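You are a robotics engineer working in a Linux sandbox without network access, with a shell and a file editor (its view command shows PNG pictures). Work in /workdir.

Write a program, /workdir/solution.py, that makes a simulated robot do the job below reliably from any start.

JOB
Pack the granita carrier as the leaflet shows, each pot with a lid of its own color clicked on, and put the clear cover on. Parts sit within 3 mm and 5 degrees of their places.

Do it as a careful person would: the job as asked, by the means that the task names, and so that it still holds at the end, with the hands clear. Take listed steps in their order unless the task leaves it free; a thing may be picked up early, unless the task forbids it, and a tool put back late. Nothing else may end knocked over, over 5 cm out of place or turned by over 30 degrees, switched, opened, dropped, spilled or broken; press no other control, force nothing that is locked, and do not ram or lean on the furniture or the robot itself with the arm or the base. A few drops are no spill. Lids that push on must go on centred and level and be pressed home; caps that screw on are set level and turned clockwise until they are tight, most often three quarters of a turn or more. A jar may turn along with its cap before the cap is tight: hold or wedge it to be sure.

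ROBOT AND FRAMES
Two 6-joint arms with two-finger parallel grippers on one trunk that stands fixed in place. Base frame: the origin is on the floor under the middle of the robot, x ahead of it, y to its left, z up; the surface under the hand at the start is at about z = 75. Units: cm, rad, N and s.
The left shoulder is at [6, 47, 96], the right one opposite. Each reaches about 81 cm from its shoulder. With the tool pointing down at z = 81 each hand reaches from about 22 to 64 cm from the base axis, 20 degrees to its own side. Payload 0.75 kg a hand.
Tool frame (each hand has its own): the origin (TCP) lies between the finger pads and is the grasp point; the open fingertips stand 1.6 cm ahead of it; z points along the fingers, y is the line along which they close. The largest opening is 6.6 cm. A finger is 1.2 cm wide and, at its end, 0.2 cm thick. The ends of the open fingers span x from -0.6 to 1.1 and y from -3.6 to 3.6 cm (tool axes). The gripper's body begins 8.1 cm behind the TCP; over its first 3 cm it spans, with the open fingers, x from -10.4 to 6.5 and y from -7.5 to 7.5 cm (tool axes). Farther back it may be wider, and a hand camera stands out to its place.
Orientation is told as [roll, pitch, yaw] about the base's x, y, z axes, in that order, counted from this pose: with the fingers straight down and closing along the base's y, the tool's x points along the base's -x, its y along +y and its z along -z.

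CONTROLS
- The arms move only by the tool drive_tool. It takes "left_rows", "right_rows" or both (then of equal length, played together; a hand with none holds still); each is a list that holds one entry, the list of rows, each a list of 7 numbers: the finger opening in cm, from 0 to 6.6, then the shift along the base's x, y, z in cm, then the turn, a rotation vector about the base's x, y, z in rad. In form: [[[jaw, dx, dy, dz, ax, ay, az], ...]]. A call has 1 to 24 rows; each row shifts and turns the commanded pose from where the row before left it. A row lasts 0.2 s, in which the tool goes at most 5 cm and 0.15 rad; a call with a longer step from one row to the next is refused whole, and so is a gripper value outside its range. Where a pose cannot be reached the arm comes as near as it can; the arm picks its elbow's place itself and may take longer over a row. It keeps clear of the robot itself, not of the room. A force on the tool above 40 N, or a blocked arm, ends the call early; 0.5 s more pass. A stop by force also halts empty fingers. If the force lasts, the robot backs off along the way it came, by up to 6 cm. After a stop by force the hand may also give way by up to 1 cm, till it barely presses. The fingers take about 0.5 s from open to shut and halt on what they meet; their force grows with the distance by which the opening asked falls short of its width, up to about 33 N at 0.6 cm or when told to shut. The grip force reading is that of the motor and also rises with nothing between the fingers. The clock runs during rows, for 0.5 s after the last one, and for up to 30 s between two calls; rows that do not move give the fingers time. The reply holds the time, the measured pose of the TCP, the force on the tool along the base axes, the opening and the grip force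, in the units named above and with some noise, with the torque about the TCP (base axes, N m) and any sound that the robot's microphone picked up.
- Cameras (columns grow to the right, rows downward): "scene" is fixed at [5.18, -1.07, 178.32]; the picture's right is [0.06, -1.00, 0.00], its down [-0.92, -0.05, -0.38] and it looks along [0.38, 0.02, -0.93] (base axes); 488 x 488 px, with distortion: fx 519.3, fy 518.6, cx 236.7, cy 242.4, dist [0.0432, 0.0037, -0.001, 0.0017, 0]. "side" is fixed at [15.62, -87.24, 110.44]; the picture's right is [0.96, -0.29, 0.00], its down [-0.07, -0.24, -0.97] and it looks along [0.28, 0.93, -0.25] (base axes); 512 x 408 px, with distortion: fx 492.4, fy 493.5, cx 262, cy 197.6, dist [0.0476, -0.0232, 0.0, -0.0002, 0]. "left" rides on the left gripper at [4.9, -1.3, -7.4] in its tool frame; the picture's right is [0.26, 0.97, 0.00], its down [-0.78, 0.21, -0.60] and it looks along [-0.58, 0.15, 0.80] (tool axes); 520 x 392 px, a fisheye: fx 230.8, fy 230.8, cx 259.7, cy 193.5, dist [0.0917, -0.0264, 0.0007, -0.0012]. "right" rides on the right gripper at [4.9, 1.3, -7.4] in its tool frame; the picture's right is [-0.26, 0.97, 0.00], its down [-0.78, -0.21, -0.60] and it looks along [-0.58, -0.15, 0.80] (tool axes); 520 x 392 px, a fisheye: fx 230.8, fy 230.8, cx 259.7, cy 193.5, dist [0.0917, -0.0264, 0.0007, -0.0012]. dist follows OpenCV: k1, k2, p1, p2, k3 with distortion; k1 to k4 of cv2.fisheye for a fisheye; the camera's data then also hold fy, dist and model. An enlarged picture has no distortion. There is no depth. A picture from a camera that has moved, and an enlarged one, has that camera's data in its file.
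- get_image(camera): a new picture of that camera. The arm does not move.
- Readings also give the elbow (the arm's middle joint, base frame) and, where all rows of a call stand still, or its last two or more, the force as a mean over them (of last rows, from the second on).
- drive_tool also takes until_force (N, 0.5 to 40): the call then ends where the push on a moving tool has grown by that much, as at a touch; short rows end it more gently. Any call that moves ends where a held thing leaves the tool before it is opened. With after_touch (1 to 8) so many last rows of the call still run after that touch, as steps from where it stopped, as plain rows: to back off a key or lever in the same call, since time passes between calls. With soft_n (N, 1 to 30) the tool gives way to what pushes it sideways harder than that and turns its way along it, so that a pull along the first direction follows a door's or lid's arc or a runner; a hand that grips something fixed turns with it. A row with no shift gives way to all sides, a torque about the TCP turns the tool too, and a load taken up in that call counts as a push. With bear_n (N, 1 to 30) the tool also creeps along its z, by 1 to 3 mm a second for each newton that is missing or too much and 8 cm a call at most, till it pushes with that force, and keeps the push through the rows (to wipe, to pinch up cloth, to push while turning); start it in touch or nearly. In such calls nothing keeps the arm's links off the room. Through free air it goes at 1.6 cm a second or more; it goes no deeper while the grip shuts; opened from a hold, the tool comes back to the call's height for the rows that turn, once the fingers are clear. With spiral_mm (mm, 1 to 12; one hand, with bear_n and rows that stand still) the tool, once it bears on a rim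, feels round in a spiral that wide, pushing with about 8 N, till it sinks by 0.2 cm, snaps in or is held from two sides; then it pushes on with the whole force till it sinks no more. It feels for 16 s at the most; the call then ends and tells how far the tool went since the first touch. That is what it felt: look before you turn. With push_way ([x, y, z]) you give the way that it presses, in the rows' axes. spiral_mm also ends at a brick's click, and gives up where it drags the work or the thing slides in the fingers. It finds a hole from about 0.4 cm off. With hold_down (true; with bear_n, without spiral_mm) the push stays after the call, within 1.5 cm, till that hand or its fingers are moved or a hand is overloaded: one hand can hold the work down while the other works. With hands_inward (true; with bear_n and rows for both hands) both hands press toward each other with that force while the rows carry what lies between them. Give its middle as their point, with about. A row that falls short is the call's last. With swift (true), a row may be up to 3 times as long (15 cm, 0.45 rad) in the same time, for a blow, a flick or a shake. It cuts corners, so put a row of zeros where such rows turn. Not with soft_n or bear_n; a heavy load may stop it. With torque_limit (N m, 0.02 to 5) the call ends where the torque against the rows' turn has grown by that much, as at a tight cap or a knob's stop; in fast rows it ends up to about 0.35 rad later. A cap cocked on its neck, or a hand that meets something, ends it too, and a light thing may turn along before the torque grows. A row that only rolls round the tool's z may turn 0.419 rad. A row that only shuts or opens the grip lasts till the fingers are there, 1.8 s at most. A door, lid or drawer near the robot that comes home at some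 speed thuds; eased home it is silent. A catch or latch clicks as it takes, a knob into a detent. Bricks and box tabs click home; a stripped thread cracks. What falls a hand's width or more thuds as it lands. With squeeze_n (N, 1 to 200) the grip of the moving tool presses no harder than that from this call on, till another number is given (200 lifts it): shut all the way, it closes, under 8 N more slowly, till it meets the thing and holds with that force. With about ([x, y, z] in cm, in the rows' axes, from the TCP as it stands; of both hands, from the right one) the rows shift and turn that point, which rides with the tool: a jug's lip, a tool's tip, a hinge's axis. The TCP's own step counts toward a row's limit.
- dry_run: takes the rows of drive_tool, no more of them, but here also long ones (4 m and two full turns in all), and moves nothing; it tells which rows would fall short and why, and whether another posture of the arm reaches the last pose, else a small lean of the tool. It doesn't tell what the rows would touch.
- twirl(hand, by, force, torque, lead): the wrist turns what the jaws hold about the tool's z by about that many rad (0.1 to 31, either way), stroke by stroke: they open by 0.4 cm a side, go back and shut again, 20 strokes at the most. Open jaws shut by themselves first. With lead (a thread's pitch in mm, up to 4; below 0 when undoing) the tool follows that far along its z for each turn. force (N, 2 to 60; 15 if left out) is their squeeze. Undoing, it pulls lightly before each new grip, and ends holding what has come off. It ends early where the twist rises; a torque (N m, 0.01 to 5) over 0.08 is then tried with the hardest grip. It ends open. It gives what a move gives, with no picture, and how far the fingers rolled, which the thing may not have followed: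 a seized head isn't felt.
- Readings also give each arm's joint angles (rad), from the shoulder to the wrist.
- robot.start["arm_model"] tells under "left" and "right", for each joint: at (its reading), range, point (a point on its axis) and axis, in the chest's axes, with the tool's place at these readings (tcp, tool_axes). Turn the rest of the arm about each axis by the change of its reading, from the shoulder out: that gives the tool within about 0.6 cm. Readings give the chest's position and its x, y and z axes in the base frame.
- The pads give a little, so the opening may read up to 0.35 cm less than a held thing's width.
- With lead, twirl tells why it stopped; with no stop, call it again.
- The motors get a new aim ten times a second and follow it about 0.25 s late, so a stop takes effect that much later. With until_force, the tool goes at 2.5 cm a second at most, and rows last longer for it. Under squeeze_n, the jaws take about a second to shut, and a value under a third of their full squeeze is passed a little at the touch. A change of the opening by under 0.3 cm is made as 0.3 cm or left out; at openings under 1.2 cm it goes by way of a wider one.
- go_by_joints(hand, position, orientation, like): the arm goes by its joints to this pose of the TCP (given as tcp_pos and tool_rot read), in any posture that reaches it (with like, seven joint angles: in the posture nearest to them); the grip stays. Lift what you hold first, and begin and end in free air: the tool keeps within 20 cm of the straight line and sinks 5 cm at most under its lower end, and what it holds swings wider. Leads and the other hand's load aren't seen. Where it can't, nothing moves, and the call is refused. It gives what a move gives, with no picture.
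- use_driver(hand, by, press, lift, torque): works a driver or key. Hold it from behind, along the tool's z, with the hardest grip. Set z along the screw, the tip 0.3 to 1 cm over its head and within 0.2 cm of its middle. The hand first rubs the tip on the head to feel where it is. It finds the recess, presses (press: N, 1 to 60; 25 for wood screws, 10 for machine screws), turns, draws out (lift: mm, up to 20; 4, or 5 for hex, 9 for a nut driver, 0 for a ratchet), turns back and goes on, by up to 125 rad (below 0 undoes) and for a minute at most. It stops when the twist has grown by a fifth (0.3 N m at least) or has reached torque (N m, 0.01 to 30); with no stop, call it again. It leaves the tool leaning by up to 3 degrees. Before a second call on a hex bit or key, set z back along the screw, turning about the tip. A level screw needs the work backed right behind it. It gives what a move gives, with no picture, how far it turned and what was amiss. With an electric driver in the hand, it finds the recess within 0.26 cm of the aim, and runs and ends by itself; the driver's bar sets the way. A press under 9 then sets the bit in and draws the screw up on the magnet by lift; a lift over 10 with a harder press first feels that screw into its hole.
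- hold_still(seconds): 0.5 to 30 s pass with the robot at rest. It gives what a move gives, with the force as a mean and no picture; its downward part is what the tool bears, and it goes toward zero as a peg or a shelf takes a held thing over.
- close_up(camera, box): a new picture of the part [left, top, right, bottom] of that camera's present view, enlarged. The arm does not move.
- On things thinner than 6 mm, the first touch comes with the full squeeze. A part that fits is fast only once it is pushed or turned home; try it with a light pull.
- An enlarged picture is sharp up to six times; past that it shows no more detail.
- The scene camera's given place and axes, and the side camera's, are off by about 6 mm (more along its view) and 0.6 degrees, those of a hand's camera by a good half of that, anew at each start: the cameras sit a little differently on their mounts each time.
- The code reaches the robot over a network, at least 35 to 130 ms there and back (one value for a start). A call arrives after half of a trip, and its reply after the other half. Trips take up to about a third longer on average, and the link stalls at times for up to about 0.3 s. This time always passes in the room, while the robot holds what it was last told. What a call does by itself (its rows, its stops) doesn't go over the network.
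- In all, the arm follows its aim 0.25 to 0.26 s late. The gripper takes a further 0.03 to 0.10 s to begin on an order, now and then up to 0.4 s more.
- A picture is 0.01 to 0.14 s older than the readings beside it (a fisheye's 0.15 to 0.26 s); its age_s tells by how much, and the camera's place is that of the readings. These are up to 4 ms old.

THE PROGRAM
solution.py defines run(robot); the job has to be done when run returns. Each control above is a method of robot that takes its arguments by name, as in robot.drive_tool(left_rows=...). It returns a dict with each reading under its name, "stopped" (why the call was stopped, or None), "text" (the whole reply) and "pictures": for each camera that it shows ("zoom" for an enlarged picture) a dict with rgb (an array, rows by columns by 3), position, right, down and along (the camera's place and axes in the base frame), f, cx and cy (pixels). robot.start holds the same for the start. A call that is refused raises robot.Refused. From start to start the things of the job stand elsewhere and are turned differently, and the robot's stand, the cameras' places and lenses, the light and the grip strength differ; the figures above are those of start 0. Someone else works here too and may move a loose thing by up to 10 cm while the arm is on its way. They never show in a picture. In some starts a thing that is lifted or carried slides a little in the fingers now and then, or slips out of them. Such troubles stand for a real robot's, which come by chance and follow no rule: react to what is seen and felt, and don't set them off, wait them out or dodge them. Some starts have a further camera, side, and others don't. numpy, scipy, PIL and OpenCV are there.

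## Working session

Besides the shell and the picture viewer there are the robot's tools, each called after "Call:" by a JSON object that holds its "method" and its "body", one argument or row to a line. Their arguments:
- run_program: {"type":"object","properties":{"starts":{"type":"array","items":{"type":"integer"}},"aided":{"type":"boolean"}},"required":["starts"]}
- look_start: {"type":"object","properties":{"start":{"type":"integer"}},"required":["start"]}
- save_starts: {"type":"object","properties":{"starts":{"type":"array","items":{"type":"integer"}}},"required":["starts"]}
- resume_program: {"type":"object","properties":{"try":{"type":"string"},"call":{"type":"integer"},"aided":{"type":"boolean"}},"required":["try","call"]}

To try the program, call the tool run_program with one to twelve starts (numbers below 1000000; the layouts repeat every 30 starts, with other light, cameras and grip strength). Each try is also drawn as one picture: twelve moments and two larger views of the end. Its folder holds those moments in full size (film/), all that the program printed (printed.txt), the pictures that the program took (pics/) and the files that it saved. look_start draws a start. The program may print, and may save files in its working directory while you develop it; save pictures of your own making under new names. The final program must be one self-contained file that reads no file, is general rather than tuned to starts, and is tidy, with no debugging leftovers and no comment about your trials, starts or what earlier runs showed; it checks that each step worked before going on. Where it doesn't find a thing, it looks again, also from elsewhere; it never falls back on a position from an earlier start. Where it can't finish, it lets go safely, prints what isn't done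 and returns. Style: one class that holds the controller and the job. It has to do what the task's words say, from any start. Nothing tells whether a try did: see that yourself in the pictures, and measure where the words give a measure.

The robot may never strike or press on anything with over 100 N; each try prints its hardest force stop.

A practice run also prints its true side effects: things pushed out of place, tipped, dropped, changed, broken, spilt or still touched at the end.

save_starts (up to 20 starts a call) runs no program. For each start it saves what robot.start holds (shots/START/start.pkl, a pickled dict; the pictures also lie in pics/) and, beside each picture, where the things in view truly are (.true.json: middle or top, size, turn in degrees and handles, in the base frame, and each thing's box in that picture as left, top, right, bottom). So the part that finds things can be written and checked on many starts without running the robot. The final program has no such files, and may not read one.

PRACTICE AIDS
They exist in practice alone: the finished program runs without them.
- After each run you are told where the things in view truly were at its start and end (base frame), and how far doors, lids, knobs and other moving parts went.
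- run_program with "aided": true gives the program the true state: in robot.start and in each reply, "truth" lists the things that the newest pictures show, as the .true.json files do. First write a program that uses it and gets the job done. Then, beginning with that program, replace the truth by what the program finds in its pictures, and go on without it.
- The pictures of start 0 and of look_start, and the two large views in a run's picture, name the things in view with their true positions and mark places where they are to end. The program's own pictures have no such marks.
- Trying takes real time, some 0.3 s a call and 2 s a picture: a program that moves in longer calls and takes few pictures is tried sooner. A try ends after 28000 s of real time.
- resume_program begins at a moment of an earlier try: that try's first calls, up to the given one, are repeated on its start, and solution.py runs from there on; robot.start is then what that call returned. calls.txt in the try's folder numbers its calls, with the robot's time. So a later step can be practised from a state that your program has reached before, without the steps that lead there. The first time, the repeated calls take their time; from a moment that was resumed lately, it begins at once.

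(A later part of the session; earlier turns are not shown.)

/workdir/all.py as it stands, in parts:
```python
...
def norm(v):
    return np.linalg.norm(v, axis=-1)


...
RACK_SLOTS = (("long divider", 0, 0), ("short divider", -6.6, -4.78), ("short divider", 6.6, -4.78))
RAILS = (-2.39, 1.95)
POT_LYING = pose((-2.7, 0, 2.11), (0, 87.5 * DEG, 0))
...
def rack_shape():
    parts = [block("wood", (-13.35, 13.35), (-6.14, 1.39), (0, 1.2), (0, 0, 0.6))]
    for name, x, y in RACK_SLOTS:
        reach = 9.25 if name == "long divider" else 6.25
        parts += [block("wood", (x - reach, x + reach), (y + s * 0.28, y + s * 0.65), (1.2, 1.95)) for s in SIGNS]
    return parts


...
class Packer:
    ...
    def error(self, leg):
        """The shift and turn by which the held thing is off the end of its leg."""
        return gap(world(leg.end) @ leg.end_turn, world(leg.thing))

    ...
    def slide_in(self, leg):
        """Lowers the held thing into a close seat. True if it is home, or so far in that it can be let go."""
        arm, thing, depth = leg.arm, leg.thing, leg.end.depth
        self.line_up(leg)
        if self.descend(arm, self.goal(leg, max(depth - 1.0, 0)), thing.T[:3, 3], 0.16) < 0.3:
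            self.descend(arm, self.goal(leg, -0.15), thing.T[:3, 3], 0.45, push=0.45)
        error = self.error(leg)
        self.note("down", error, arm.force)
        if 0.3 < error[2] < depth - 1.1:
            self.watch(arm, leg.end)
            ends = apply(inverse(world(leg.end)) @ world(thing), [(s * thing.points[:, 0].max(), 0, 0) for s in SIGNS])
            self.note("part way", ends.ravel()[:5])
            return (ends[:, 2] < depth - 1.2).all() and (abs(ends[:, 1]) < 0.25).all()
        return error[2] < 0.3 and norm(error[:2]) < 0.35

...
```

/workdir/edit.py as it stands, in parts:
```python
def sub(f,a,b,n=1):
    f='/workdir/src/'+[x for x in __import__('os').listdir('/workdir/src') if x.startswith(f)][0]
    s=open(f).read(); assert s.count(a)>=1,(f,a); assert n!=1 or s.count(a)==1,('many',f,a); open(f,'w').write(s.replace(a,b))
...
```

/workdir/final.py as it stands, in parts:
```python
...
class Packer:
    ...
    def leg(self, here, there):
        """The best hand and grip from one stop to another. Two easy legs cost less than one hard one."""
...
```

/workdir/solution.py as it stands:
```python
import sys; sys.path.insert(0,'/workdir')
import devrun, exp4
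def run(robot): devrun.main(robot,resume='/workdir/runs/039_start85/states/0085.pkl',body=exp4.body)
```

```bash
cd /workdir && cat src/k_job.py src/f_paths.py
```

```text
    # ------------------------------------------------------------------------
    # The job
    # ------------------------------------------------------------------------

    def prepare(self):
        """Finds the things, calibrates the arms on the carrier, and reads the leaflet."""
        self.scene = self.make_camera("scene")
        for thing in self.on_table():
            lose(thing)
        for arm in self.arms:
            arm.sightings = []
            self.park(arm)
            self.find_fingers(arm)
        self.survey()
        layout = read_layout(self.zoom(self.scene, mark(self.leaflet)), self.leaflet)
        if sorted(layout) != sorted(2 * FLAVOURS):
            raise Failed("the leaflet can't be read")
        before = self.carrier.T
        for arm in self.arms:
            self.calibrate(arm)
        self.park(arm)
        self.tie_scene(before)
        feet = [apply(thing.T, thing.points[thing.points[:, 2] < 1]) for thing in self.on_table()]
        self.border = ConvexHull(np.vstack(feet)[:, :2]).equations
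        self.steps = self.list_seats(layout)

    def overreach(self):
        """By how much the carrier stands farther from the nearer shoulder than is handy."""
        return min(norm(self.carrier.T[:2, 3] - arm.shoulder[:2]) for arm in self.arms) - 64

    def draw_near(self):
        """Pulls the carrier nearer, as far as there is room, by its front wall, which is held like a divider."""
        for arm in self.arms:
            if arm.held:
                self.set_down(arm, self.free_spots(arm.held))
        self.carrier.tries += 1
        side = np.sign(apply(inverse(self.carrier.T), (0, 0, TABLE))[1])
        lengths = np.arange(0, min(1.3 * self.overreach(), 11), 0.5)
        pulls = np.array([pose(length * side * self.carrier.T[:3, 1]) for length in lengths])
        room = clearance(pulls @ self.carrier.T, self.carrier.points, self.obstacles(self.carrier), 3.0)
        free = np.cumprod(room >= np.minimum(np.maximum.accumulate(room) - 0.3, 2.0)).sum() - 1
        wall = make_thing("long divider", None, planar(0, 7.4 * side, 1.9), self.carrier)
        here = self.stop(wall, make_seat(world(wall), depth=2.0), 2.8)
        leg = self.leg(here, here)
        self.note("draw", free, leg.cost)
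        if free and np.isfinite(leg.cost):
            arm, grasp = leg.arm, world(wall) @ leg.turn @ leg.grip
            arm.jaw = leg.opening
            self.travel(arm, self.hover(arm, grasp, 4))
            self.observe(arm, [self.picture(arm.camera)], [self.carrier], [(self.carrier, SHIFTING)], (20, 10, 5))
            grasp = world(wall) @ leg.turn @ leg.grip
            if self.descend(arm, grasp, PAD, 0.7, 0.8) < 0.5:
                self.set_jaw(arm, 0, 6, squeeze_n=15)
                self.move(arm, [pulls[free] @ arm.tool.T], 0.4)
                self.carrier.T = pulls[free] @ self.carrier.T
                self.set_jaw(arm, leg.opening, 4)
            self.move(arm, [self.hover(arm, arm.tool.T, 4)], 0.8)
            self.survey()

    def recover(self):
        """After a mishap: takes stock of what the hands hold, clears them away and looks at everything anew."""
        for arm in self.arms:
            if arm.held and not self.grips(arm, arm.held):
                lose(arm.held)
                arm.held = None
            if not arm.held and not arm.parked:
                self.set_jaw(arm, max(arm.jaw, arm.width + 0.6), 3)
        self.survey()

    def carry(self, leg):
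        """Brings a thing over one leg. A hand and grip that fail are less likely to be chosen again."""
        self.note("leg", label(leg.thing), leg.arm.hand, np.arccos(-leg.grip[2, 2]) / DEG, leg.cost, world(leg.end)[:3, 3])
        place = None
        try:
            if not is_held(leg.thing):
                self.grip(leg)
                self.move(leg.arm, [self.hover(leg.arm, leg.arm.tool.T, 3.5)], 0.8)
            place = world(leg.end)[:3, 3]
            self.put(leg)
        except Failed:
            leg.thing.setbacks.append((leg.arm, leg.grip, place))
            raise
        leg.thing.relays += leg.end.home is None
        self.doubted = []

    def set_down(self, arm, spots):
        """Puts what a hand holds on the handiest of some spots."""
        ends = [self.stop(arm.held, spot, openings(arm.held)[0]) for spot in spots]
        if not ends or not np.isfinite((leg := self.cheapest(self.starts(arm.held), ends)).cost):
            raise Failed(f"there is no place to put the {label(arm.held)} down")
        self.carry(leg)

    def candidates(self, seat):
        """The things that could fill a seat; but one that is in a hand or astray in the carrier is dealt with first."""
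        packed = [one.filled for step in self.steps for one in step]
        loose = [thing for thing in self.all_of(seat.name, seat.colour) if not (among(thing, packed) or world(thing)[2, 3] < 0)]
        return [thing for thing in loose if is_held(thing)] or [thing for thing in loose if thing.parent is self.carrier] or loose

    def pack(self, seat):
        """One leg toward filling a seat."""
        if not (things := self.candidates(seat)):
            raise Failed(f"no {label(seat)} is to be found")
        pots = [pot for pot in self.all_of("pot") if pot.parent is self.carrier]
        if seat.name == "lid" and seat.parent is self.carrier:
            seat.parent = min(pots, key=lambda pot: norm(pot.T[:2, 3] - seat.T[:2, 3]))
            seat.T = planar(0, 0, LID_SEAT)
        cells = [make_seat(one.T, one.parent, one.depth) for one in self.steps[self.done] if one.name == "pot"
                 and one is not seat and all(norm(pot.T[:2, 3] - one.T[:2, 3]) > 3 for pot in pots)]
        leg = self.plan(things, seat, cells)
        if not np.isfinite(leg.cost):
            for arm in self.arms:
                if arm.held:
                    self.set_down(arm, self.free_spots(arm.held, is_lying(arm.held)))
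            raise Failed(f"no hand can bring the {label(seat)} to its place")
        self.carry(leg)
        if leg.end.home and (not leg.thing.period or self.settle(leg.arm, leg.thing, seat)):
            seat.filled, self.mishaps = leg.thing, 0

    def settle(self, arm, thing, seat):
        """Makes sure that a slab or the cover is fully down. One that stays up is taken again, twice at most."""
        for _ in range(0 if thing.name == "cover" else 3):
            if self.inspect(arm, thing, seat) < 0.3:
                return True
            self.press_home(arm, thing)
        thing.tries += 1
        return self.inspect(arm, thing, seat) < (0.55 if thing.name == "cover" else 0.3) or thing.tries > 2

    def review(self, seats):
        """Measures from above, with the hands away, where the things of some seats are, and whether they are all there."""
        for arm in self.arms:
            self.park(arm)
        view, things = self.zoom(self.scene, mark(self.carrier)), [seat.filled for seat in seats]
        movers = [thing.parent if thing.name == "lid" else thing for thing in things]
        free = [(self.carrier, STAYING if self.covered() else SHIFTING), *((thing, thing.play) for thing in movers)]
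        result = fit([view], [self.carrier, *things], self.in_sight(), free, (10, 5, 3))
        self.show([view], [self.carrier, *things])
        self.note("REVIEW", result.share, np.array([thing.T[:3, 3] for thing in movers]).ravel())
        if result.share[0] < 0.45 and not self.covered():
            raise Failed("the carrier has moved")
        for seat, thing, share in zip(seats, things, result.share[1:]):
            if share < 0.4 and (thing.paint == "grey" or judge(view, thing, self.in_sight()).match < 0.45):
                lose(thing)
                seat.filled = None
                raise Failed(f"the {label(thing)} is not in its place")

    def recentre(self, lid):
        """Takes a pot by its lid and moves it to the middle of its cell."""
        pot = lid.parent
        pot.tries += 1
        places = (pot.T, planar(*cell_of(pot), FLOOR))
        stops = [self.stop(lid, make_seat(T @ lid.T, self.carrier, 0.7, cost), openings(lid)[0]) for cost, T in enumerate(places)]
        leg = min((self.leg(stop, stop) for stop in stops), key=lambda leg: leg.cost)
        self.note("recentre", label(lid), pot.T[:2, 3], leg.cost)
        if np.isfinite(leg.cost):
            self.grip(leg)
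            self.centre(leg.arm, pot)
            self.let_go(leg.arm, pot, LID_SEAT)

    def advance(self):
        """Does the next piece of work. Pots are trued up after each lid, while the fingers still have room."""
        if not self.steps:
            return self.prepare()
        if self.carrier.tries < 2 and self.overreach() > 4 and not self.covered():
            return self.draw_near()
        step, idle = self.steps[self.done], not any(arm.held for arm in self.arms)
        filled, empty = ([seat for seat in step if (seat.filled is None) == wanted] for wanted in (False, True))
        if not empty or filled and step[0].name == "lid" and idle:
            self.review(filled)
            for lid in (seat.filled for seat in filled if seat.name == "lid"):
                if lid.parent.tries < 3 and norm(lid.parent.T[:2, 3] - cell_of(lid.parent)) > 0.16 + 0.02 * lid.parent.tries:
                    return self.recentre(lid)
        if empty:
            return self.pack(empty[0])
        self.done += 1

    def wind_up(self):
        """Puts down what a hand still holds, and takes both hands away."""
        for arm, spots in itertools.product(self.arms, (self.free_spots, self.table_spots)):
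            try:
                if arm.held and self.grips(arm, arm.held):
                    self.set_down(arm, spots(arm.held))
                self.park(arm)
            except (Failed, self.robot.Refused) as reason:
                print(f"Clearing the {arm.hand} hand: {reason}.")

    def run(self):
        """Works through the steps. After a mishap it takes stock and goes on, unless mishaps keep coming."""
        upset = None
        while (not self.steps or self.done < len(self.steps)) and self.mishaps <= PATIENCE:
            try:
                if upset and self.steps:
                    self.recover()
                upset = None
                self.advance()
            except (Failed, self.robot.Refused) as reason:
                self.note("FAILED", reason)
                upset, self.mishaps = reason, self.mishaps + 1
        self.wind_up()
        if upset:
            left = [label(seat) for step in self.steps for seat in step if seat.filled is None]
            print(f"Gave up: {upset}. Not packed: {', '.join(left) if self.steps else 'everything'}.")


# ----------------------------------------------------------------------------
# Paths
# ----------------------------------------------------------------------------

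LEVER = np.array([1, 1, 1, 10, 10, 10])

# Views of the carrier for calibration: turn from the shoulder's bearing, lean, distance back, height
LOOKOUTS = ((0, 15, 14, 19), (0, 0, 17, 12), (-45, 10, 11, 15), (-35, 35, 12, 12), (0, 35, 10, 11),
            (40, 30, 10, 11), (45, 10, 14, 14))
FULL_REACH = 59.4


def load_of(q):
    """The share of its greatest load that the shoulder bears."""
    return max(0.64 * np.sin(q[1] + 0.196) + 0.36 * np.sin(q[1] + q[2]), 0.0)


def sag(q):
    """By how much the motors' aim has to lead the joints against the arm's weight."""
    return np.array([0, -25.5 * load_of(q), -7, 0, -1.2, 0]) / 1000


def friction_play(q):
    """How far the aim can go to either side of that before a joint follows."""
    return np.array([2.8, 4 + 13.3 * load_of(q), 6.4, 2.4, 2.6, 2.4]) / 1000


def within_reach(shoulder, T, reach=57.5):
    """The tool pose, drawn level toward the shoulder as far as is needed to reach it."""
    away = wrist_of(T) - shoulder
    excess = max(norm(away[:2]) - np.sqrt(max(reach ** 2 - away[2] ** 2, 0)), 0)
    return pose(np.r_[-excess * away[:2] / norm(away[:2]), 0]) @ T


def unrolled(T, bearing):
    """The tool pose, turned about the vertical so that its wrist needs no roll for an arm that has this bearing."""
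    return pose(turn=(0, 0, bearing - yaw_of(T @ pose(turn=(0, 0, np.pi / 2))) + np.pi / 2)) @ T


def half_way(shoulder, A, B, detour):
    """A pose between two others, nearer to the shoulder, in which the wrist is not rolled."""
    wrist = (wrist_of(A) + wrist_of(B)) / 2
    bearing = np.arctan2(*(wrist - shoulder)[1::-1])
    T = unrolled(A, bearing)
    T[:3, 3] = wrist - detour * np.array([np.cos(bearing), np.sin(bearing), 0]) + HAND_LENGTH * T[:3, 2]
    return T


def sweep(waypoints, pitch):
    """Tool poses along a path on which the wrist goes straight from each waypoint to the next."""
    poses = [waypoints[0]]
    for A, B in zip(waypoints, waypoints[1:]):
        shift, turn = wrist_of(B) - wrist_of(A), gap(A, B)[3:]
        count = int(max(norm(B[:3, 3] - A[:3, 3]) / pitch, norm(turn) / (0.035 * pitch))) + 1
        for share in np.arange(1, count + 1) / count:
            T = pose(turn=share * turn) @ A
            T[:3, 3] = wrist_of(A) + share * shift + HAND_LENGTH * T[:3, 2]
            poses.append(T)
    return np.array(poses)


def grips_of(thing):
    """The ways to hold a thing: tool poses in its frame, leaning along its length, and what each costs.

    A pot that has fallen over can also be taken from its side or its foot.
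    """
    if is_held(thing):
        return inverse(thing.T)[None], np.zeros(1)
    grips, costs = [], []
    leans = np.r_[0:61:7.5, 75:136:15] if thing.name == "pot" else np.r_[0:61:7.5]
    ends = finger_tip(1)[0].vertices[finger_tip(1)[0].vertices[:, 2] > 0]
    for lean, spot in itertools.product(leans, thing.spots):
        T = pose((-spot, 0, 0)) @ leaning(0, lean * DEG) @ pose(-PAD)
        grips.append(raised(T, thing.tips - apply(T, ends)[:, 2].min()))
        costs.append(0.5 * (min(lean, 60) / 45) ** 2 + 0.2 * (spot / 6) ** 2)
    return np.array(grips), np.array(costs)


def turns_of(thing):
    """The turns about its own axis that leave a thing as it looks."""
    return np.array([pose(turn=(0, 0, yaw)) for yaw in np.arange(0, 2 * np.pi - 1e-6, thing.period or 10 * DEG)])


def posture_cost(arm, tools, lift):
    """How awkward tool poses, and a straight lift from them, are for an arm; infinite where it can't do them."""
    q = joints_for(arm.shoulder, tools) - arm.offsets
    away = wrist_of(tools) - arm.shoulder
    stretch = np.maximum(norm(away), norm(away + (0, 0, lift)))
    cost = ((np.maximum(stretch - 52, 0) / 7) ** 2 + (np.maximum(stretch - 57, 0) / 2) ** 2
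            + 0.05 * (q[..., 3] ** 2 + q[..., 5] ** 2) + np.interp(q[..., 4], (0.25, 0.42, 0.6), (3, 0.55, 0)))
    able = (stretch < FULL_REACH) & (q > JOINT_LOW).all(-1) & (q < JOINT_HIGH).all(-1) & (q[..., 4] > 0.25)
    return np.where(able & (tools[..., 2, 2] < -np.cos(70 * DEG)), cost, np.inf)


def hold_costs(arm, thing, T, opening, lift, obstacles):
    """For each grip of a thing at pose T: the least cost over the thing's turns, and the turn that has it."""
    tools = (T @ turns_of(thing))[None] @ grips_of(thing)[0][:, None]
    cost = posture_cost(arm, tools, lift)
    cost[(tools[..., 2, :3] @ hand_points(opening).T + tools[..., 2, 3:]).min(-1) < TABLE + 0.2] = np.inf
    able = np.isfinite(cost)
    if able.any() and obstacles:
        room = clearance(tools[able], hand_points(opening), obstacles, 1.2)
        room = np.minimum(room, clearance(raised(tools[able], 3), hand_points(opening)[::2], obstacles, 1.2))
        cost[able] += np.where(room > 0.15, 2 * (1 - room / 1.2) ** 2, np.inf)
    return cost.min(1), turns_of(thing)[cost.argmin(1)]
```

```bash
cd /workdir && cat edit.py && python3 - <<'E'
from edit import *
sub('c','RAILS = (-2.39, 1.95)','RAILS = (-2.39, 1.8)')
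sub('c','(y + s * 0.28, y + s * 0.65), (1.2, 1.95))','(y + s * 0.28, y + s * 0.65), (1.2, 1.75))')
sub('j','return error[2] < 0.3 and norm(error[:2]) < 0.35','return error[2] < (0.45 if leg.end.parent is self.rack else 0.3) and norm(error[:2]) < 0.35')
E
cat res.sh stub.py; cp stub.py solution.py; python3 build.py
```

```text
def sub(f,a,b,n=1):
    f='/workdir/src/'+[x for x in __import__('os').listdir('/workdir/src') if x.startswith(f)][0]
    s=open(f).read(); assert s.count(a)>=1,(f,a); assert n!=1 or s.count(a)==1,('many',f,a); open(f,'w').write(s.replace(a,b))
def between(f,a,b,new):
    f='/workdir/src/'+[x for x in __import__('os').listdir('/workdir/src') if x.startswith(f)][0]
    s=open(f).read(); i=s.index(a); j=s.index(b,i+1) if b else len(s); open(f,'w').write(s[:i]+new+s[j:])
cat > /workdir/solution.py <<EE
import sys; sys.path.insert(0,'/workdir')
import devrun
def run(robot): devrun.main(robot,resume='/workdir/runs/$1/states/$(printf %04d $2).pkl')
EE
import sys; sys.path.insert(0,'/workdir')
import devrun
def run(robot): devrun.main(robot)
kw white; kw black; kw blue; kw teal; kw wood; kw red; kw green; kw yellow; kw indexing; kw return_index; kw return_index; kw keepdims; kw order; kw keepdims; kw loss; kw f_scale; kw max_nfev; kw squeeze_n; kw squeeze_n; kw squeeze_n; kw initial; kw order; kw borderMode; kw position; kw orientation; kw squeeze_n; kw keepdims; 
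lines 1855 long []
```

Call:
{"method": "run_program", "body": {
  "starts": [79,85,86,87,88,89,90,91,92,93,94,95]
}}

```text
start 79: the program ran to its end; ended at 1592 s after 964 calls; force stops 0; side effects: none; picture: runs/043_start79/film.png
truly, at the start (base frame, cm): carrier base middle [53.8, -1.8, 77.1], turned -82.0 degrees; long divider middle [35.6, -3.0, 77.8], turned -91.0 degrees; short divider middle [30.9, 3.7, 77.8], turned -91.0 degrees; freezer pack middle [52.4, -18.4, 78.1], turned -177.0 degrees; short divider middle [30.8, -9.5, 77.8], turned -91.0 degrees; freezer pack middle [54.7, -24.5, 78.1], turned 0.0 degrees; spoon packet middle [30.6, -35.4, 77.8], turned 112.0 degrees; granita pot middle [59.4, 23.6, 77.7], turned 124.0 degrees; granita pot middle [58.5, 16.4, 77.7], turned -92.0 degrees; granita pot middle [56.4, 34.7, 77.7], turned -87.0 degrees; granita pot middle [49.5, 16.5, 77.7], turned -90.0 degrees; granita pot middle [40.7, 25.1, 77.7], turned -76.0 degrees; granita pot middle [67.5, 23.9, 77.7], turned -101.0 degrees; carrier cover middle [49.2, -36.4, 79.3], turned -3.0 degrees; pot lid middle [63.9, 39.6, 75.8], turned -8.0 degrees; pot lid middle [49.5, 24.1, 75.8], turned 35.0 degrees
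truly, at the end (base frame, cm): carrier base middle [53.8, -1.8, 77.1], turned -82.0 degrees; long divider middle [52.7, -1.9, 77.6], turned -82.0 degrees; short divider middle [53.2, -4.8, 77.6], turned -172.0 degrees; freezer pack middle [54.3, -12.0, 79.1], turned -173.0 degrees; short divider middle [52.3, 1.1, 77.6], turned -172.0 degrees; freezer pack middle [51.3, 8.1, 79.1], turned -172.0 degrees; spoon packet middle [59.8, -0.9, 78.8], turned 98.0 degrees; granita pot middle [49.7, -2.3, 78.7], turned 83.0 degrees; granita pot middle [50.6, -8.2, 78.7], turned -46.0 degrees; granita pot middle [56.6, -7.4, 78.7], turned -22.0 degrees; granita pot middle [49.0, 3.8, 78.7], turned -152.0 degrees; granita pot middle [54.8, 4.5, 78.7], turned -167.0 degrees; granita pot middle [55.7, -1.4, 78.7], turned -93.0 degrees; carrier cover middle [53.8, -1.7, 82.5], turned 98.0 degrees; pot lid middle [49.7, -2.3, 81.7], turned -12.0 degrees; pot lid middle [50.6, -8.2, 81.7], turned -68.0 degrees

start 85: the program ran to its end; ended at 1733 s after 1065 calls; force stops 0; side effects: none; picture: runs/043_start85/film.png
truly, at the start (base frame, cm): carrier base middle [54.6, -7.8, 77.1], turned -84.0 degrees; long divider middle [35.8, -7.5, 77.8], turned -76.0 degrees; short divider middle [29.6, -2.2, 77.8], turned -76.0 degrees; freezer pack middle [38.5, -26.6, 78.1], turned -6.0 degrees; short divider middle [32.7, -15.0, 77.8], turned -76.0 degrees; freezer pack middle [60.0, -26.1, 78.1], turned 19.0 degrees; spoon packet middle [32.1, -38.5, 77.8], turned 84.0 degrees; granita pot middle [47.3, 19.8, 77.7], turned -87.0 degrees; granita pot middle [61.0, 13.1, 77.7], turned -102.0 degrees; granita pot middle [58.3, 32.0, 77.7], turned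 -118.0 degrees; granita pot middle [52.8, 12.5, 77.7], turned 134.0 degrees; granita pot middle [70.7, 19.3, 77.7], turned 41.0 degrees; granita pot middle [61.2, 21.5, 77.7], turned -167.0 degrees; carrier cover middle [50.5, -41.2, 79.3], turned -13.0 degrees; pot lid middle [40.5, 28.5, 75.8], turned -90.0 degrees; pot lid middle [32.6, 12.7, 75.8], turned 64.0 degrees
truly, at the end (base frame, cm): carrier base middle [54.6, -7.8, 77.1], turned -84.0 degrees; long divider middle [53.6, -8.0, 77.6], turned -84.0 degrees; short divider middle [53.9, -10.9, 77.6], turned -174.0 degrees; freezer pack middle [52.7, 2.3, 79.1], turned 5.0 degrees; short divider middle [53.3, -5.0, 77.6], turned -175.0 degrees; freezer pack middle [54.6, -18.1, 79.1], turned 5.0 degrees; spoon packet middle [60.7, -7.1, 78.8], turned 96.0 degrees; granita pot middle [50.5, -8.3, 78.7], turned -11.0 degrees; granita pot middle [56.5, -7.6, 78.7], turned -176.0 degrees; granita pot middle [57.3, -13.6, 78.7], turned -132.0 degrees; granita pot middle [50.0, -2.3, 78.7], turned 131.0 degrees; granita pot middle [56.0, -1.6, 78.7], turned -51.0 degrees; granita pot middle [51.2, -14.3, 78.7], turned 19.0 degrees; carrier cover middle [54.7, -7.7, 82.5], turned 96.0 degrees; pot lid middle [56.0, -1.6, 81.7], turned -33.0 degrees; pot lid middle [51.2, -14.3, 81.7], turned -40.0 degrees

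start 86: the program ran to its end; ended at 1528 s after 918 calls; force stops 0; side effects: none; picture: runs/043_start86/film.png
truly, at the start (base frame, cm): carrier base middle [52.9, -4.5, 77.1], turned -90.0 degrees; long divider middle [38.1, -1.7, 77.8], turned -83.0 degrees; short divider middle [32.5, 4.2, 77.8], turned -83.0 degrees; freezer pack middle [36.4, -19.7, 78.1], turned -5.0 degrees; short divider middle [34.1, -8.8, 77.8], turned -83.0 degrees; freezer pack middle [49.8, -22.8, 78.1], turned 12.0 degrees; spoon packet middle [30.8, -39.9, 77.8], turned 131.0 degrees; granita pot middle [49.9, 26.6, 77.7], turned 176.0 degrees; granita pot middle [73.4, 29.0, 77.7], turned 74.0 degrees; granita pot middle [58.4, 32.4, 77.7], turned -151.0 degrees; granita pot middle [58.4, 13.2, 77.7], turned -120.0 degrees; granita pot middle [49.1, 38.3, 77.7], turned -114.0 degrees; granita pot middle [49.0, 15.4, 77.7], turned 146.0 degrees; carrier cover middle [49.5, -35.0, 79.3], turned 0.0 degrees; pot lid middle [40.6, 33.2, 75.8], turned -70.0 degrees; pot lid middle [30.6, 22.9, 75.8], turned 118.0 degrees
truly, at the end (base frame, cm): carrier base middle [52.9, -4.5, 77.1], turned -90.0 degrees; long divider middle [51.8, -4.5, 77.6], turned -90.0 degrees; short divider middle [51.9, -7.4, 77.6], turned 180.0 degrees; freezer pack middle [51.9, -14.6, 79.1], turned 0.0 degrees; short divider middle [51.9, -1.4, 77.6], turned 180.0 degrees; freezer pack middle [51.9, 5.6, 79.1], turned -180.0 degrees; spoon packet middle [59.0, -4.5, 78.8], turned -90.0 degrees; granita pot middle [48.8, -4.4, 78.7], turned 106.0 degrees; granita pot middle [54.7, -4.6, 78.7], turned 33.0 degrees; granita pot middle [54.9, -10.5, 78.7], turned 164.0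 degrees; granita pot middle [48.8, 1.6, 78.7], turned -169.0 degrees; granita pot middle [54.8, 1.5, 78.7], turned 116.0 degrees; granita pot middle [48.7, -10.5, 78.7], turned 76.0 degrees; carrier cover middle [53.0, -4.4, 82.5], turned -90.0 degrees; pot lid middle [54.8, 1.5, 81.7], turned 152.0 degrees; pot lid middle [48.7, -10.5, 81.7], turned -2.0 degrees

start 87: the program ran to its end; ended at 1434 s after 918 calls; force stops 0; side effects: none; picture: runs/043_start87/film.png
truly, at the start (base frame, cm): carrier base middle [49.5, -2.7, 77.1], turned -89.0 degrees; long divider middle [35.7, -2.9, 77.8], turned -90.0 degrees; short divider middle [30.9, 3.7, 77.8], turned -90.0 degrees; freezer pack middle [31.6, -22.9, 78.1], turned -39.0 degrees; short divider middle [30.8, -9.5, 77.8], turned -90.0 degrees; freezer pack middle [44.7, -19.1, 78.1], turned 173.0 degrees; spoon packet middle [31.0, -38.1, 77.8], turned -78.0 degrees; granita pot middle [48.3, 24.7, 77.7], turned 133.0 degrees; granita pot middle [69.0, 33.1, 77.7], turned -128.0 degrees; granita pot middle [59.4, 40.5, 77.7], turned 125.0 degrees; granita pot middle [58.9, 24.1, 77.7], turned -121.0 degrees; granita pot middle [51.1, 35.4, 77.7], turned 76.0 degrees; granita pot middle [56.4, 15.1, 77.7], turned 70.0 degrees; carrier cover middle [52.3, -35.3, 79.3], turned -2.0 degrees; pot lid middle [39.6, 34.8, 75.8], turned -141.0 degrees; pot lid middle [31.2, 17.2, 75.8], turned -86.0 degrees
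truly, at the end (base frame, cm): carrier base middle [49.4, -2.5, 77.1], turned -89.0 degrees; long divider middle [48.3, -2.5, 77.6], turned -89.0 degrees; short divider middle [48.3, -5.5, 77.6], turned -179.0 degrees; freezer pack middle [47.9, 7.7, 79.1], turned 1.0 degrees; short divider middle [48.2, 0.5, 77.6], turned 1.0 degrees; freezer pack middle [48.4, -12.7, 79.1], turned -180.0 degrees; spoon packet middle [55.4, -2.4, 78.8], turned -89.0 degrees; granita pot middle [45.3, -2.4, 78.7], turned 163.0 degrees; granita pot middle [51.3, -2.4, 78.7], turned -127.0 degrees; granita pot middle [45.1, 3.4, 78.7], turned 66.0 degrees; granita pot middle [51.5, -8.4, 78.7], turned -80.0 degrees; granita pot middle [51.2, 3.6, 78.7], turned -22.0 degrees; granita pot middle [45.4, -8.6, 78.7], turned 92.0 degrees; carrier cover middle [49.5, -2.4, 82.5], turned 91.0 degrees; pot lid middle [51.2, 3.6, 81.7], turned -109.0 degrees; pot lid middle [45.4, -8.6, 81.7], turned 174.0 degrees

start 88: the program ran to its end; ended at 1500 s after 908 calls; force stops 0; side effects: none; picture: runs/043_start88/film.png
truly, at the start (base frame, cm): carrier base middle [53.1, -3.1, 77.1], turned -96.0 degrees; long divider middle [36.8, -3.1, 77.8], turned -95.0 degrees; short divider middle [32.6, 3.9, 77.8], turned -95.0 degrees; freezer pack middle [42.8, -20.9, 78.1], turned -16.0 degrees; short divider middle [31.4, -9.2, 77.8], turned -95.0 degrees; freezer pack middle [55.9, -22.1, 78.1], turned -14.0 degrees; spoon packet middle [29.4, -32.1, 77.8], turned -105.0 degrees; granita pot middle [78.1, 31.9, 77.7], turned -134.0 degrees; granita pot middle [56.6, 19.0, 77.7], turned -89.0 degrees; granita pot middle [54.8, 38.4, 77.7], turned -160.0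 degrees; granita pot middle [48.5, 15.2, 77.7], turned -76.0 degrees; granita pot middle [52.6, 28.5, 77.7], turned 52.0 degrees; granita pot middle [64.4, 25.5, 77.7], turned -91.0 degrees; carrier cover middle [48.7, -34.9, 79.3], turned -1.0 degrees; pot lid middle [46.9, 38.8, 75.8], turned -4.0 degrees; pot lid middle [32.4, 16.8, 75.8], turned -112.0 degrees
truly, at the end (base frame, cm): carrier base middle [53.1, -3.1, 77.1], turned -96.0 degrees; long divider middle [52.0, -3.0, 77.6], turned -96.0 degrees; short divider middle [51.7, -5.9, 77.6], turned 174.0 degrees; freezer pack middle [53.2, 7.1, 79.1], turned 174.0 degrees; short divider middle [52.3, 0.0, 77.6], turned -6.0 degrees; freezer pack middle [51.1, -13.1, 79.1], turned -6.0 degrees; spoon packet middle [59.0, -3.8, 78.8], turned 84.0 degrees; granita pot middle [49.0, -2.5, 78.7], turned -161.0 degrees; granita pot middle [48.3, -8.5, 78.7], turned -155.0 degrees; granita pot middle [49.6, 3.3, 78.7], turned 84.0 degrees; granita pot middle [54.3, -9.2, 78.7], turned -82.0 degrees; granita pot middle [55.6, 2.7, 78.7], turned -64.0 degrees; granita pot middle [54.9, -3.2, 78.7], turned -157.0 degrees; carrier cover middle [53.0, -3.1, 82.5], turned 84.0 degrees; pot lid middle [55.6, 2.7, 81.7], turned -149.0 degrees; pot lid middle [54.9, -3.2, 81.7], turned 162.0 degrees

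start 89: the program ran to its end; ended at 472 s after 248 calls; force stops 0; side effects: none; picture: runs/043_start89/film.png
truly, at the start (base frame, cm): carrier base middle [59.6, -7.5, 77.1], turned -95.0 degrees; long divider middle [41.5, -7.9, 77.8], turned -78.0 degrees; short divider middle [35.4, -2.4, 77.8], turned -78.0 degrees; freezer pack middle [45.1, -27.1, 78.1], turned -19.0 degrees; short divider middle [38.2, -15.3, 77.8], turned -78.0 degrees; freezer pack middle [61.1, -27.3, 78.1], turned 5.0 degrees; spoon packet middle [39.3, -41.5, 77.8], turned -107.0 degrees; granita pot middle [54.8, 21.7, 77.7], turned -43.0 degrees; granita pot middle [60.5, 11.9, 77.7], turned -105.0 degrees; granita pot middle [72.8, 20.9, 77.7], turned 63.0 degrees; granita pot middle [53.0, 10.3, 77.7], turned -94.0 degrees; granita pot middle [57.6, 31.0, 77.7], turned -11.0 degrees; granita pot middle [66.8, 29.8, 77.7], turned -79.0 degrees; carrier cover middle [64.7, -41.8, 79.3], turned 4.0 degrees; pot lid middle [45.3, 35.3, 75.8], turned -136.0 degrees; pot lid middle [38.3, 12.5, 75.8], turned -92.0 degrees
truly, at the end (base frame, cm): carrier base middle [60.0, -8.3, 77.1], turned -105.0 degrees; long divider middle [58.9, -8.1, 77.6], turned -105.0 degrees; short divider middle [58.2, -10.9, 77.6], turned 165.0 degrees; freezer pack middle [45.1, -27.1, 78.1], turned -19.0 degrees; short divider middle [38.1, -15.3, 77.8], turned -78.0 degrees; freezer pack middle [61.1, -27.3, 78.1], turned 5.0 degrees; spoon packet middle [39.3, -41.5, 77.8], turned -107.0 degrees; granita pot middle [54.8, 21.7, 77.7], turned -43.0 degrees; granita pot middle [60.5, 11.9, 77.7], turned -105.0 degrees; granita pot middle [72.8, 20.9, 77.7], turned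 63.0 degrees; granita pot middle [53.0, 10.3, 77.7], turned -94.0 degrees; granita pot middle [57.6, 31.0, 77.7], turned -11.0 degrees; granita pot middle [66.8, 29.8, 77.7], turned -79.0 degrees; carrier cover middle [64.7, -41.8, 79.3], turned 4.0 degrees; pot lid middle [45.3, 35.3, 75.8], turned -136.0 degrees; pot lid middle [38.3, 12.5, 75.8], turned -92.0 degrees
Gave up: no hand can bring the short divider to its place. Not packed: short divider, freezer pack, freezer pack, spoon packet, green pot, red pot, red pot, yellow pot, yellow pot, green pot, green lid, red lid, red lid, yellow lid, yellow lid, green lid, cover.

start 90: the program ran to its end; ended at 1613 s after 950 calls; force stops 0; side effects: none; picture: runs/043_start90/film.png
truly, at the start (base frame, cm): carrier base middle [52.5, -5.1, 77.1], turned -99.0 degrees; long divider middle [38.1, -2.7, 77.8], turned -92.0 degrees; short divider middle [33.5, 4.1, 77.8], turned -92.0 degrees; freezer pack middle [40.1, -21.9, 78.1], turned -3.0 degrees; short divider middle [33.1, -9.1, 77.8], turned -92.0 degrees; freezer pack middle [55.3, -22.1, 78.1], turned -1.0 degrees; spoon packet middle [28.3, -17.0, 77.8], turned -97.0 degrees; granita pot middle [49.7, 24.2, 77.7], turned -93.0 degrees; granita pot middle [62.3, 16.7, 77.7], turned 164.0 degrees; granita pot middle [53.9, 38.8, 77.7], turned -65.0 degrees; granita pot middle [52.1, 17.1, 77.7], turned -83.0 degrees; granita pot middle [56.8, 26.6, 77.7], turned 162.0 degrees; granita pot middle [70.5, 21.2, 77.7], turned 48.0 degrees; carrier cover middle [44.7, -34.5, 79.3], turned -2.0 degrees; pot lid middle [42.4, 39.1, 75.8], turned -5.0 degrees; pot lid middle [30.5, 17.9, 75.8], turned -89.0 degrees
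truly, at the end (base frame, cm): carrier base middle [52.5, -5.1, 77.1], turned -99.0 degrees; long divider middle [51.4, -5.0, 77.6], turned -99.0 degrees; short divider middle [51.0, -7.9, 77.6], turned 171.0 degrees; freezer pack middle [53.2, 5.1, 79.1], turned 171.0 degrees; short divider middle [52.0, -2.1, 77.6], turned -9.0 degrees; freezer pack middle [49.9, -15.1, 79.1], turned -10.0 degrees; spoon packet middle [58.5, -6.1, 78.8], turned 81.0 degrees; granita pot middle [48.5, -4.4, 78.7], turned -82.0 degrees; granita pot middle [54.4, -5.5, 78.7], turned 114.0 degrees; granita pot middle [53.5, -11.4, 78.7], turned -45.0 degrees; granita pot middle [49.4, 1.5, 78.7], turned -91.0 degrees; granita pot middle [55.3, 0.4, 78.7], turned 106.0 degrees; granita pot middle [47.6, -10.3, 78.7], turned -21.0 degrees; carrier cover middle [52.6, -5.1, 82.5], turned -100.0 degrees; pot lid middle [48.5, -4.4, 81.7], turned 27.0 degrees; pot lid middle [54.4, -5.5, 81.7], turned -111.0 degrees

start 91: the program ran to its end; ended at 1478 s after 956 calls; force stops 0; side effects: none; picture: runs/043_start91/film.png
truly, at the start (base frame, cm): carrier base middle [49.5, -2.2, 77.1], turned -90.0 degrees; long divider middle [34.4, -10.0, 77.8], turned -84.0 degrees; short divider middle [29.0, -3.9, 77.8], turned -84.0 degrees; freezer pack middle [56.3, -19.8, 78.1], turned 165.0 degrees; short divider middle [30.3, -17.0, 77.8], turned -84.0 degrees; freezer pack middle [63.1, -9.3, 78.1], turned -86.0 degrees; spoon packet middle [30.2, -38.6, 77.8], turned 129.0 degrees; granita pot middle [49.3, 25.6, 77.7], turned 178.0 degrees; granita pot middle [59.8, 15.6, 77.7], turned 109.0 degrees; granita pot middle [62.5, 40.3, 77.7], turned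 -11.0 degrees; granita pot middle [48.6, 17.4, 77.7], turned -29.0 degrees; granita pot middle [71.9, 25.5, 77.7], turned 115.0 degrees; granita pot middle [56.8, 24.9, 77.7], turned -112.0 degrees; carrier cover middle [49.6, -35.3, 79.3], turned 2.0 degrees; pot lid middle [38.9, 36.0, 75.8], turned -60.0 degrees; pot lid middle [32.1, 12.1, 75.8], turned -91.0 degrees
truly, at the end (base frame, cm): carrier base middle [49.5, -2.2, 77.1], turned -90.0 degrees; long divider middle [48.4, -2.2, 77.6], turned -91.0 degrees; short divider middle [48.4, -5.2, 77.6], turned 180.0 degrees; freezer pack middle [48.5, -12.4, 79.1], turned 180.0 degrees; short divider middle [48.5, 0.7, 77.6], turned 0.0 degrees; freezer pack middle [48.7, 7.9, 79.1], turned 180.0 degrees; spoon packet middle [55.6, -2.1, 78.8], turned -90.0 degrees; granita pot middle [45.4, -2.2, 78.7], turned -152.0 degrees; granita pot middle [45.3, -8.2, 78.7], turned 117.0 degrees; granita pot middle [45.5, 3.8, 78.7], turned -93.0 degrees; granita pot middle [51.5, -8.2, 78.7], turned -89.0 degrees; granita pot middle [51.5, 3.6, 78.7], turned 55.0 degrees; granita pot middle [51.5, -2.2, 78.7], turned -171.0 degrees; carrier cover middle [49.6, -2.1, 82.5], turned 90.0 degrees; pot lid middle [51.5, 3.6, 81.7], turned -31.0 degrees; pot lid middle [45.3, -8.2, 81.7], turned -12.0 degrees

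start 92: the program ran to its end; ended at 1921 s after 1146 calls; force stops 0; side effects: none; picture: runs/043_start92/film.png
truly, at the start (base frame, cm): carrier base middle [58.5, -5.8, 77.1], turned -85.0 degrees; long divider middle [44.7, -3.6, 77.8], turned -89.0 degrees; short divider middle [39.8, 3.0, 77.8], turned -89.0 degrees; freezer pack middle [30.7, -35.8, 78.1], turned -89.0 degrees; short divider middle [39.9, -10.2, 77.8], turned -89.0 degrees; freezer pack middle [61.3, -25.2, 78.1], turned 3.0 degrees; spoon packet middle [38.1, -33.0, 77.8], turned 101.0 degrees; granita pot middle [55.7, 25.9, 77.7], turned -106.0 degrees; granita pot middle [65.7, 15.5, 77.7], turned -20.0 degrees; granita pot middle [73.1, 38.0, 77.7], turned 8.0 degrees; granita pot middle [56.0, 17.1, 77.7], turned -110.0 degrees; granita pot middle [53.4, 32.9, 77.7], turned -90.0 degrees; granita pot middle [72.1, 28.8, 77.7], turned -106.0 degrees; carrier cover middle [63.0, -36.3, 79.3], turned 0.0 degrees; pot lid middle [44.1, 37.1, 75.8], turned 44.0 degrees; pot lid middle [34.5, 17.2, 75.8], turned -88.0 degrees
truly, at the end (base frame, cm): carrier base middle [58.5, -5.8, 77.1], turned -85.0 degrees; long divider middle [57.4, -5.8, 77.6], turned -85.0 degrees; short divider middle [57.7, -8.8, 77.6], turned -175.0 degrees; freezer pack middle [58.3, -16.0, 79.1], turned -176.0 degrees; short divider middle [57.2, -2.8, 77.6], turned -175.0 degrees; freezer pack middle [56.5, 4.4, 79.1], turned -175.0 degrees; spoon packet middle [64.5, -5.2, 78.8], turned 95.0 degrees; granita pot middle [54.5, -6.1, 78.7], turned 170.0 degrees; granita pot middle [54.9, -12.2, 78.7], turned -74.0 degrees; granita pot middle [53.9, -0.1, 78.7], turned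 -147.0 degrees; granita pot middle [61.0, -11.6, 78.7], turned 75.0 degrees; granita pot middle [60.0, 0.3, 78.7], turned -175.0 degrees; granita pot middle [60.4, -5.7, 78.7], turned 149.0 degrees; carrier cover middle [58.6, -5.8, 82.5], turned 95.0 degrees; pot lid middle [60.0, 0.3, 81.7], turned 100.0 degrees; pot lid middle [54.9, -12.2, 81.7], turned -104.0 degrees

start 93: the program ran to its end; ended at 1439 s after 900 calls; force stops 0; side effects: none; picture: runs/043_start93/film.png
truly, at the start (base frame, cm): carrier base middle [54.4, 1.9, 77.1], turned -93.0 degrees; long divider middle [35.9, 1.1, 77.8], turned -101.0 degrees; short divider middle [32.4, 8.5, 77.8], turned -101.0 degrees; freezer pack middle [42.7, -16.5, 78.1], turned 15.0 degrees; short divider middle [29.9, -4.5, 77.8], turned -101.0 degrees; freezer pack middle [57.2, -14.9, 78.1], turned -10.0 degrees; spoon packet middle [29.5, -33.7, 77.8], turned 105.0 degrees; granita pot middle [47.7, 29.9, 77.7], turned -105.0 degrees; granita pot middle [60.6, 19.6, 77.7], turned -109.0 degrees; granita pot middle [74.7, 28.6, 77.7], turned 130.0 degrees; granita pot middle [52.9, 21.1, 77.7], turned -105.0 degrees; granita pot middle [55.7, 40.8, 77.7], turned -54.0 degrees; granita pot middle [56.3, 31.7, 77.7], turned 102.0 degrees; carrier cover middle [50.2, -29.5, 79.3], turned 1.0 degrees; pot lid middle [47.9, 39.7, 75.8], turned -86.0 degrees; pot lid middle [29.9, 20.9, 75.8], turned 101.0 degrees
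truly, at the end (base frame, cm): carrier base middle [54.4, 1.9, 77.1], turned -93.0 degrees; long divider middle [53.3, 1.9, 77.6], turned -93.0 degrees; short divider middle [53.2, -1.1, 77.6], turned -3.0 degrees; freezer pack middle [53.9, 12.1, 79.1], turned 178.0 degrees; short divider middle [53.4, 4.9, 77.6], turned -3.0 degrees; freezer pack middle [52.9, -8.3, 79.1], turned -3.0 degrees; spoon packet middle [60.5, 1.5, 78.8], turned -93.0 degrees; granita pot middle [50.3, 2.1, 78.7], turned -78.0 degrees; granita pot middle [50.1, -3.8, 78.7], turned -152.0 degrees; granita pot middle [55.9, -4.1, 78.7], turned 109.0 degrees; granita pot middle [50.7, 8.1, 78.7], turned -158.0 degrees; granita pot middle [56.6, 7.8, 78.7], turned -76.0 degrees; granita pot middle [56.3, 1.9, 78.7], turned 120.0 degrees; carrier cover middle [54.5, 2.0, 82.5], turned 87.0 degrees; pot lid middle [56.6, 7.8, 81.7], turned -79.0 degrees; pot lid middle [56.3, 1.9, 81.7], turned -179.0 degrees

start 94: the program ran to its end; ended at 2002 s after 1225 calls; force stops 0; side effects: none; picture: runs/043_start94/film.png
truly, at the start (base frame, cm): carrier base middle [59.7, -7.9, 77.1], turned -95.0 degrees; long divider middle [41.9, -8.0, 77.8], turned -90.0 degrees; short divider middle [37.1, -1.4, 77.8], turned -90.0 degrees; freezer pack middle [50.5, -28.0, 78.1], turned 14.0 degrees; short divider middle [37.1, -14.6, 77.8], turned -90.0 degrees; freezer pack middle [32.2, -22.9, 78.1], turned -101.0 degrees; spoon packet middle [33.7, -44.3, 77.8], turned -83.0 degrees; granita pot middle [55.7, 20.8, 77.7], turned -123.0 degrees; granita pot middle [65.9, 10.8, 77.7], turned 11.0 degrees; granita pot middle [71.4, 34.9, 77.7], turned 95.0 degrees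; granita pot middle [53.4, 10.3, 77.7], turned -63.0 degrees; granita pot middle [54.3, 28.0, 77.7], turned -89.0 degrees; granita pot middle [64.5, 25.3, 77.7], turned 63.0 degrees; carrier cover middle [51.8, -43.2, 79.3], turned -2.0 degrees; pot lid middle [73.3, 24.3, 75.8], turned 178.0 degrees; pot lid middle [35.3, 11.3, 75.8], turned -105.0 degrees
truly, at the end (base frame, cm): carrier base middle [59.7, -7.9, 77.1], turned -95.0 degrees; long divider middle [58.6, -7.8, 77.6], turned -95.0 degrees; short divider middle [58.4, -10.7, 77.6], turned 175.0 degrees; freezer pack middle [57.9, -17.9, 79.1], turned -5.0 degrees; short divider middle [58.9, -4.8, 77.6], turned -5.0 degrees; freezer pack middle [59.6, 2.3, 79.1], turned -4.0 degrees; spoon packet middle [65.8, -8.4, 78.8], turned -95.0 degrees; granita pot middle [62.1, -2.1, 78.7], turned -79.0 degrees; granita pot middle [55.2, -13.5, 78.7], turned 26.0 degrees; granita pot middle [56.2, -1.6, 78.7], turned 91.0 degrees; granita pot middle [61.1, -14.0, 78.7], turned -7.0 degrees; granita pot middle [55.7, -7.5, 78.7], turned -172.0 degrees; granita pot middle [61.7, -8.1, 78.7], turned 86.0 degrees; carrier cover middle [59.7, -7.9, 82.5], turned 85.0 degrees; pot lid middle [55.7, -7.5, 81.7], turned 171.0 degrees; pot lid middle [61.7, -8.1, 81.7], turned -140.0 degrees

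start 95: the program ran to its end; ended at 1932 s after 1150 calls; force stops 0; side effects: none; picture: runs/043_start95/film.png
truly, at the start (base frame, cm): carrier base middle [51.3, -13.9, 77.1], turned -79.0 degrees; long divider middle [36.9, -13.0, 77.8], turned -90.0 degrees; short divider middle [32.1, -6.4, 77.8], turned -90.0 degrees; freezer pack middle [40.1, -31.5, 78.1], turned 172.0 degrees; short divider middle [32.1, -19.6, 77.8], turned -90.0 degrees; freezer pack middle [54.7, -30.8, 78.1], turned -5.0 degrees; spoon packet middle [33.5, -42.5, 77.8], turned 92.0 degrees; granita pot middle [60.7, 30.4, 77.7], turned -150.0 degrees; granita pot middle [59.3, 12.1, 77.7], turned 84.0 degrees; granita pot middle [74.6, 20.4, 77.7], turned -102.0 degrees; granita pot middle [49.7, 9.8, 77.7], turned -168.0 degrees; granita pot middle [50.1, 28.3, 77.7], turned -87.0 degrees; granita pot middle [61.3, 22.6, 77.7], turned -68.0 degrees; carrier cover middle [49.5, -43.9, 79.3], turned -1.0 degrees; pot lid middle [49.0, 18.3, 75.8], turned 6.0 degrees; pot lid middle [29.7, 6.0, 75.8], turned 142.0 degrees
truly, at the end (base frame, cm): carrier base middle [51.3, -13.8, 77.1], turned -79.0 degrees; long divider middle [50.3, -14.0, 77.6], turned -79.0 degrees; short divider middle [50.8, -16.9, 77.6], turned -169.0 degrees; freezer pack middle [48.5, -4.1, 79.1], turned -169.0 degrees; short divider middle [49.8, -11.0, 77.6], turned -169.0 degrees; freezer pack middle [52.3, -24.0, 79.1], turned 11.0 degrees; spoon packet middle [57.3, -12.8, 78.8], turned -80.0 degrees; granita pot middle [52.1, -7.6, 78.7], turned -150.0 degrees; granita pot middle [53.2, -13.4, 78.7], turned 47.0 degrees; granita pot middle [46.2, -8.6, 78.7],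 turned -51.0 degrees; granita pot middle [54.2, -19.3, 78.7], turned 109.0 degrees; granita pot middle [47.2, -14.7, 78.7], turned 153.0 degrees; granita pot middle [48.4, -20.5, 78.7], turned -106.0 degrees; carrier cover middle [51.4, -13.8, 82.5], turned 100.0 degrees; pot lid middle [52.1, -7.6, 81.7], turned -33.0 degrees; pot lid middle [48.4, -20.5, 81.7], turned 43.0 degrees
```

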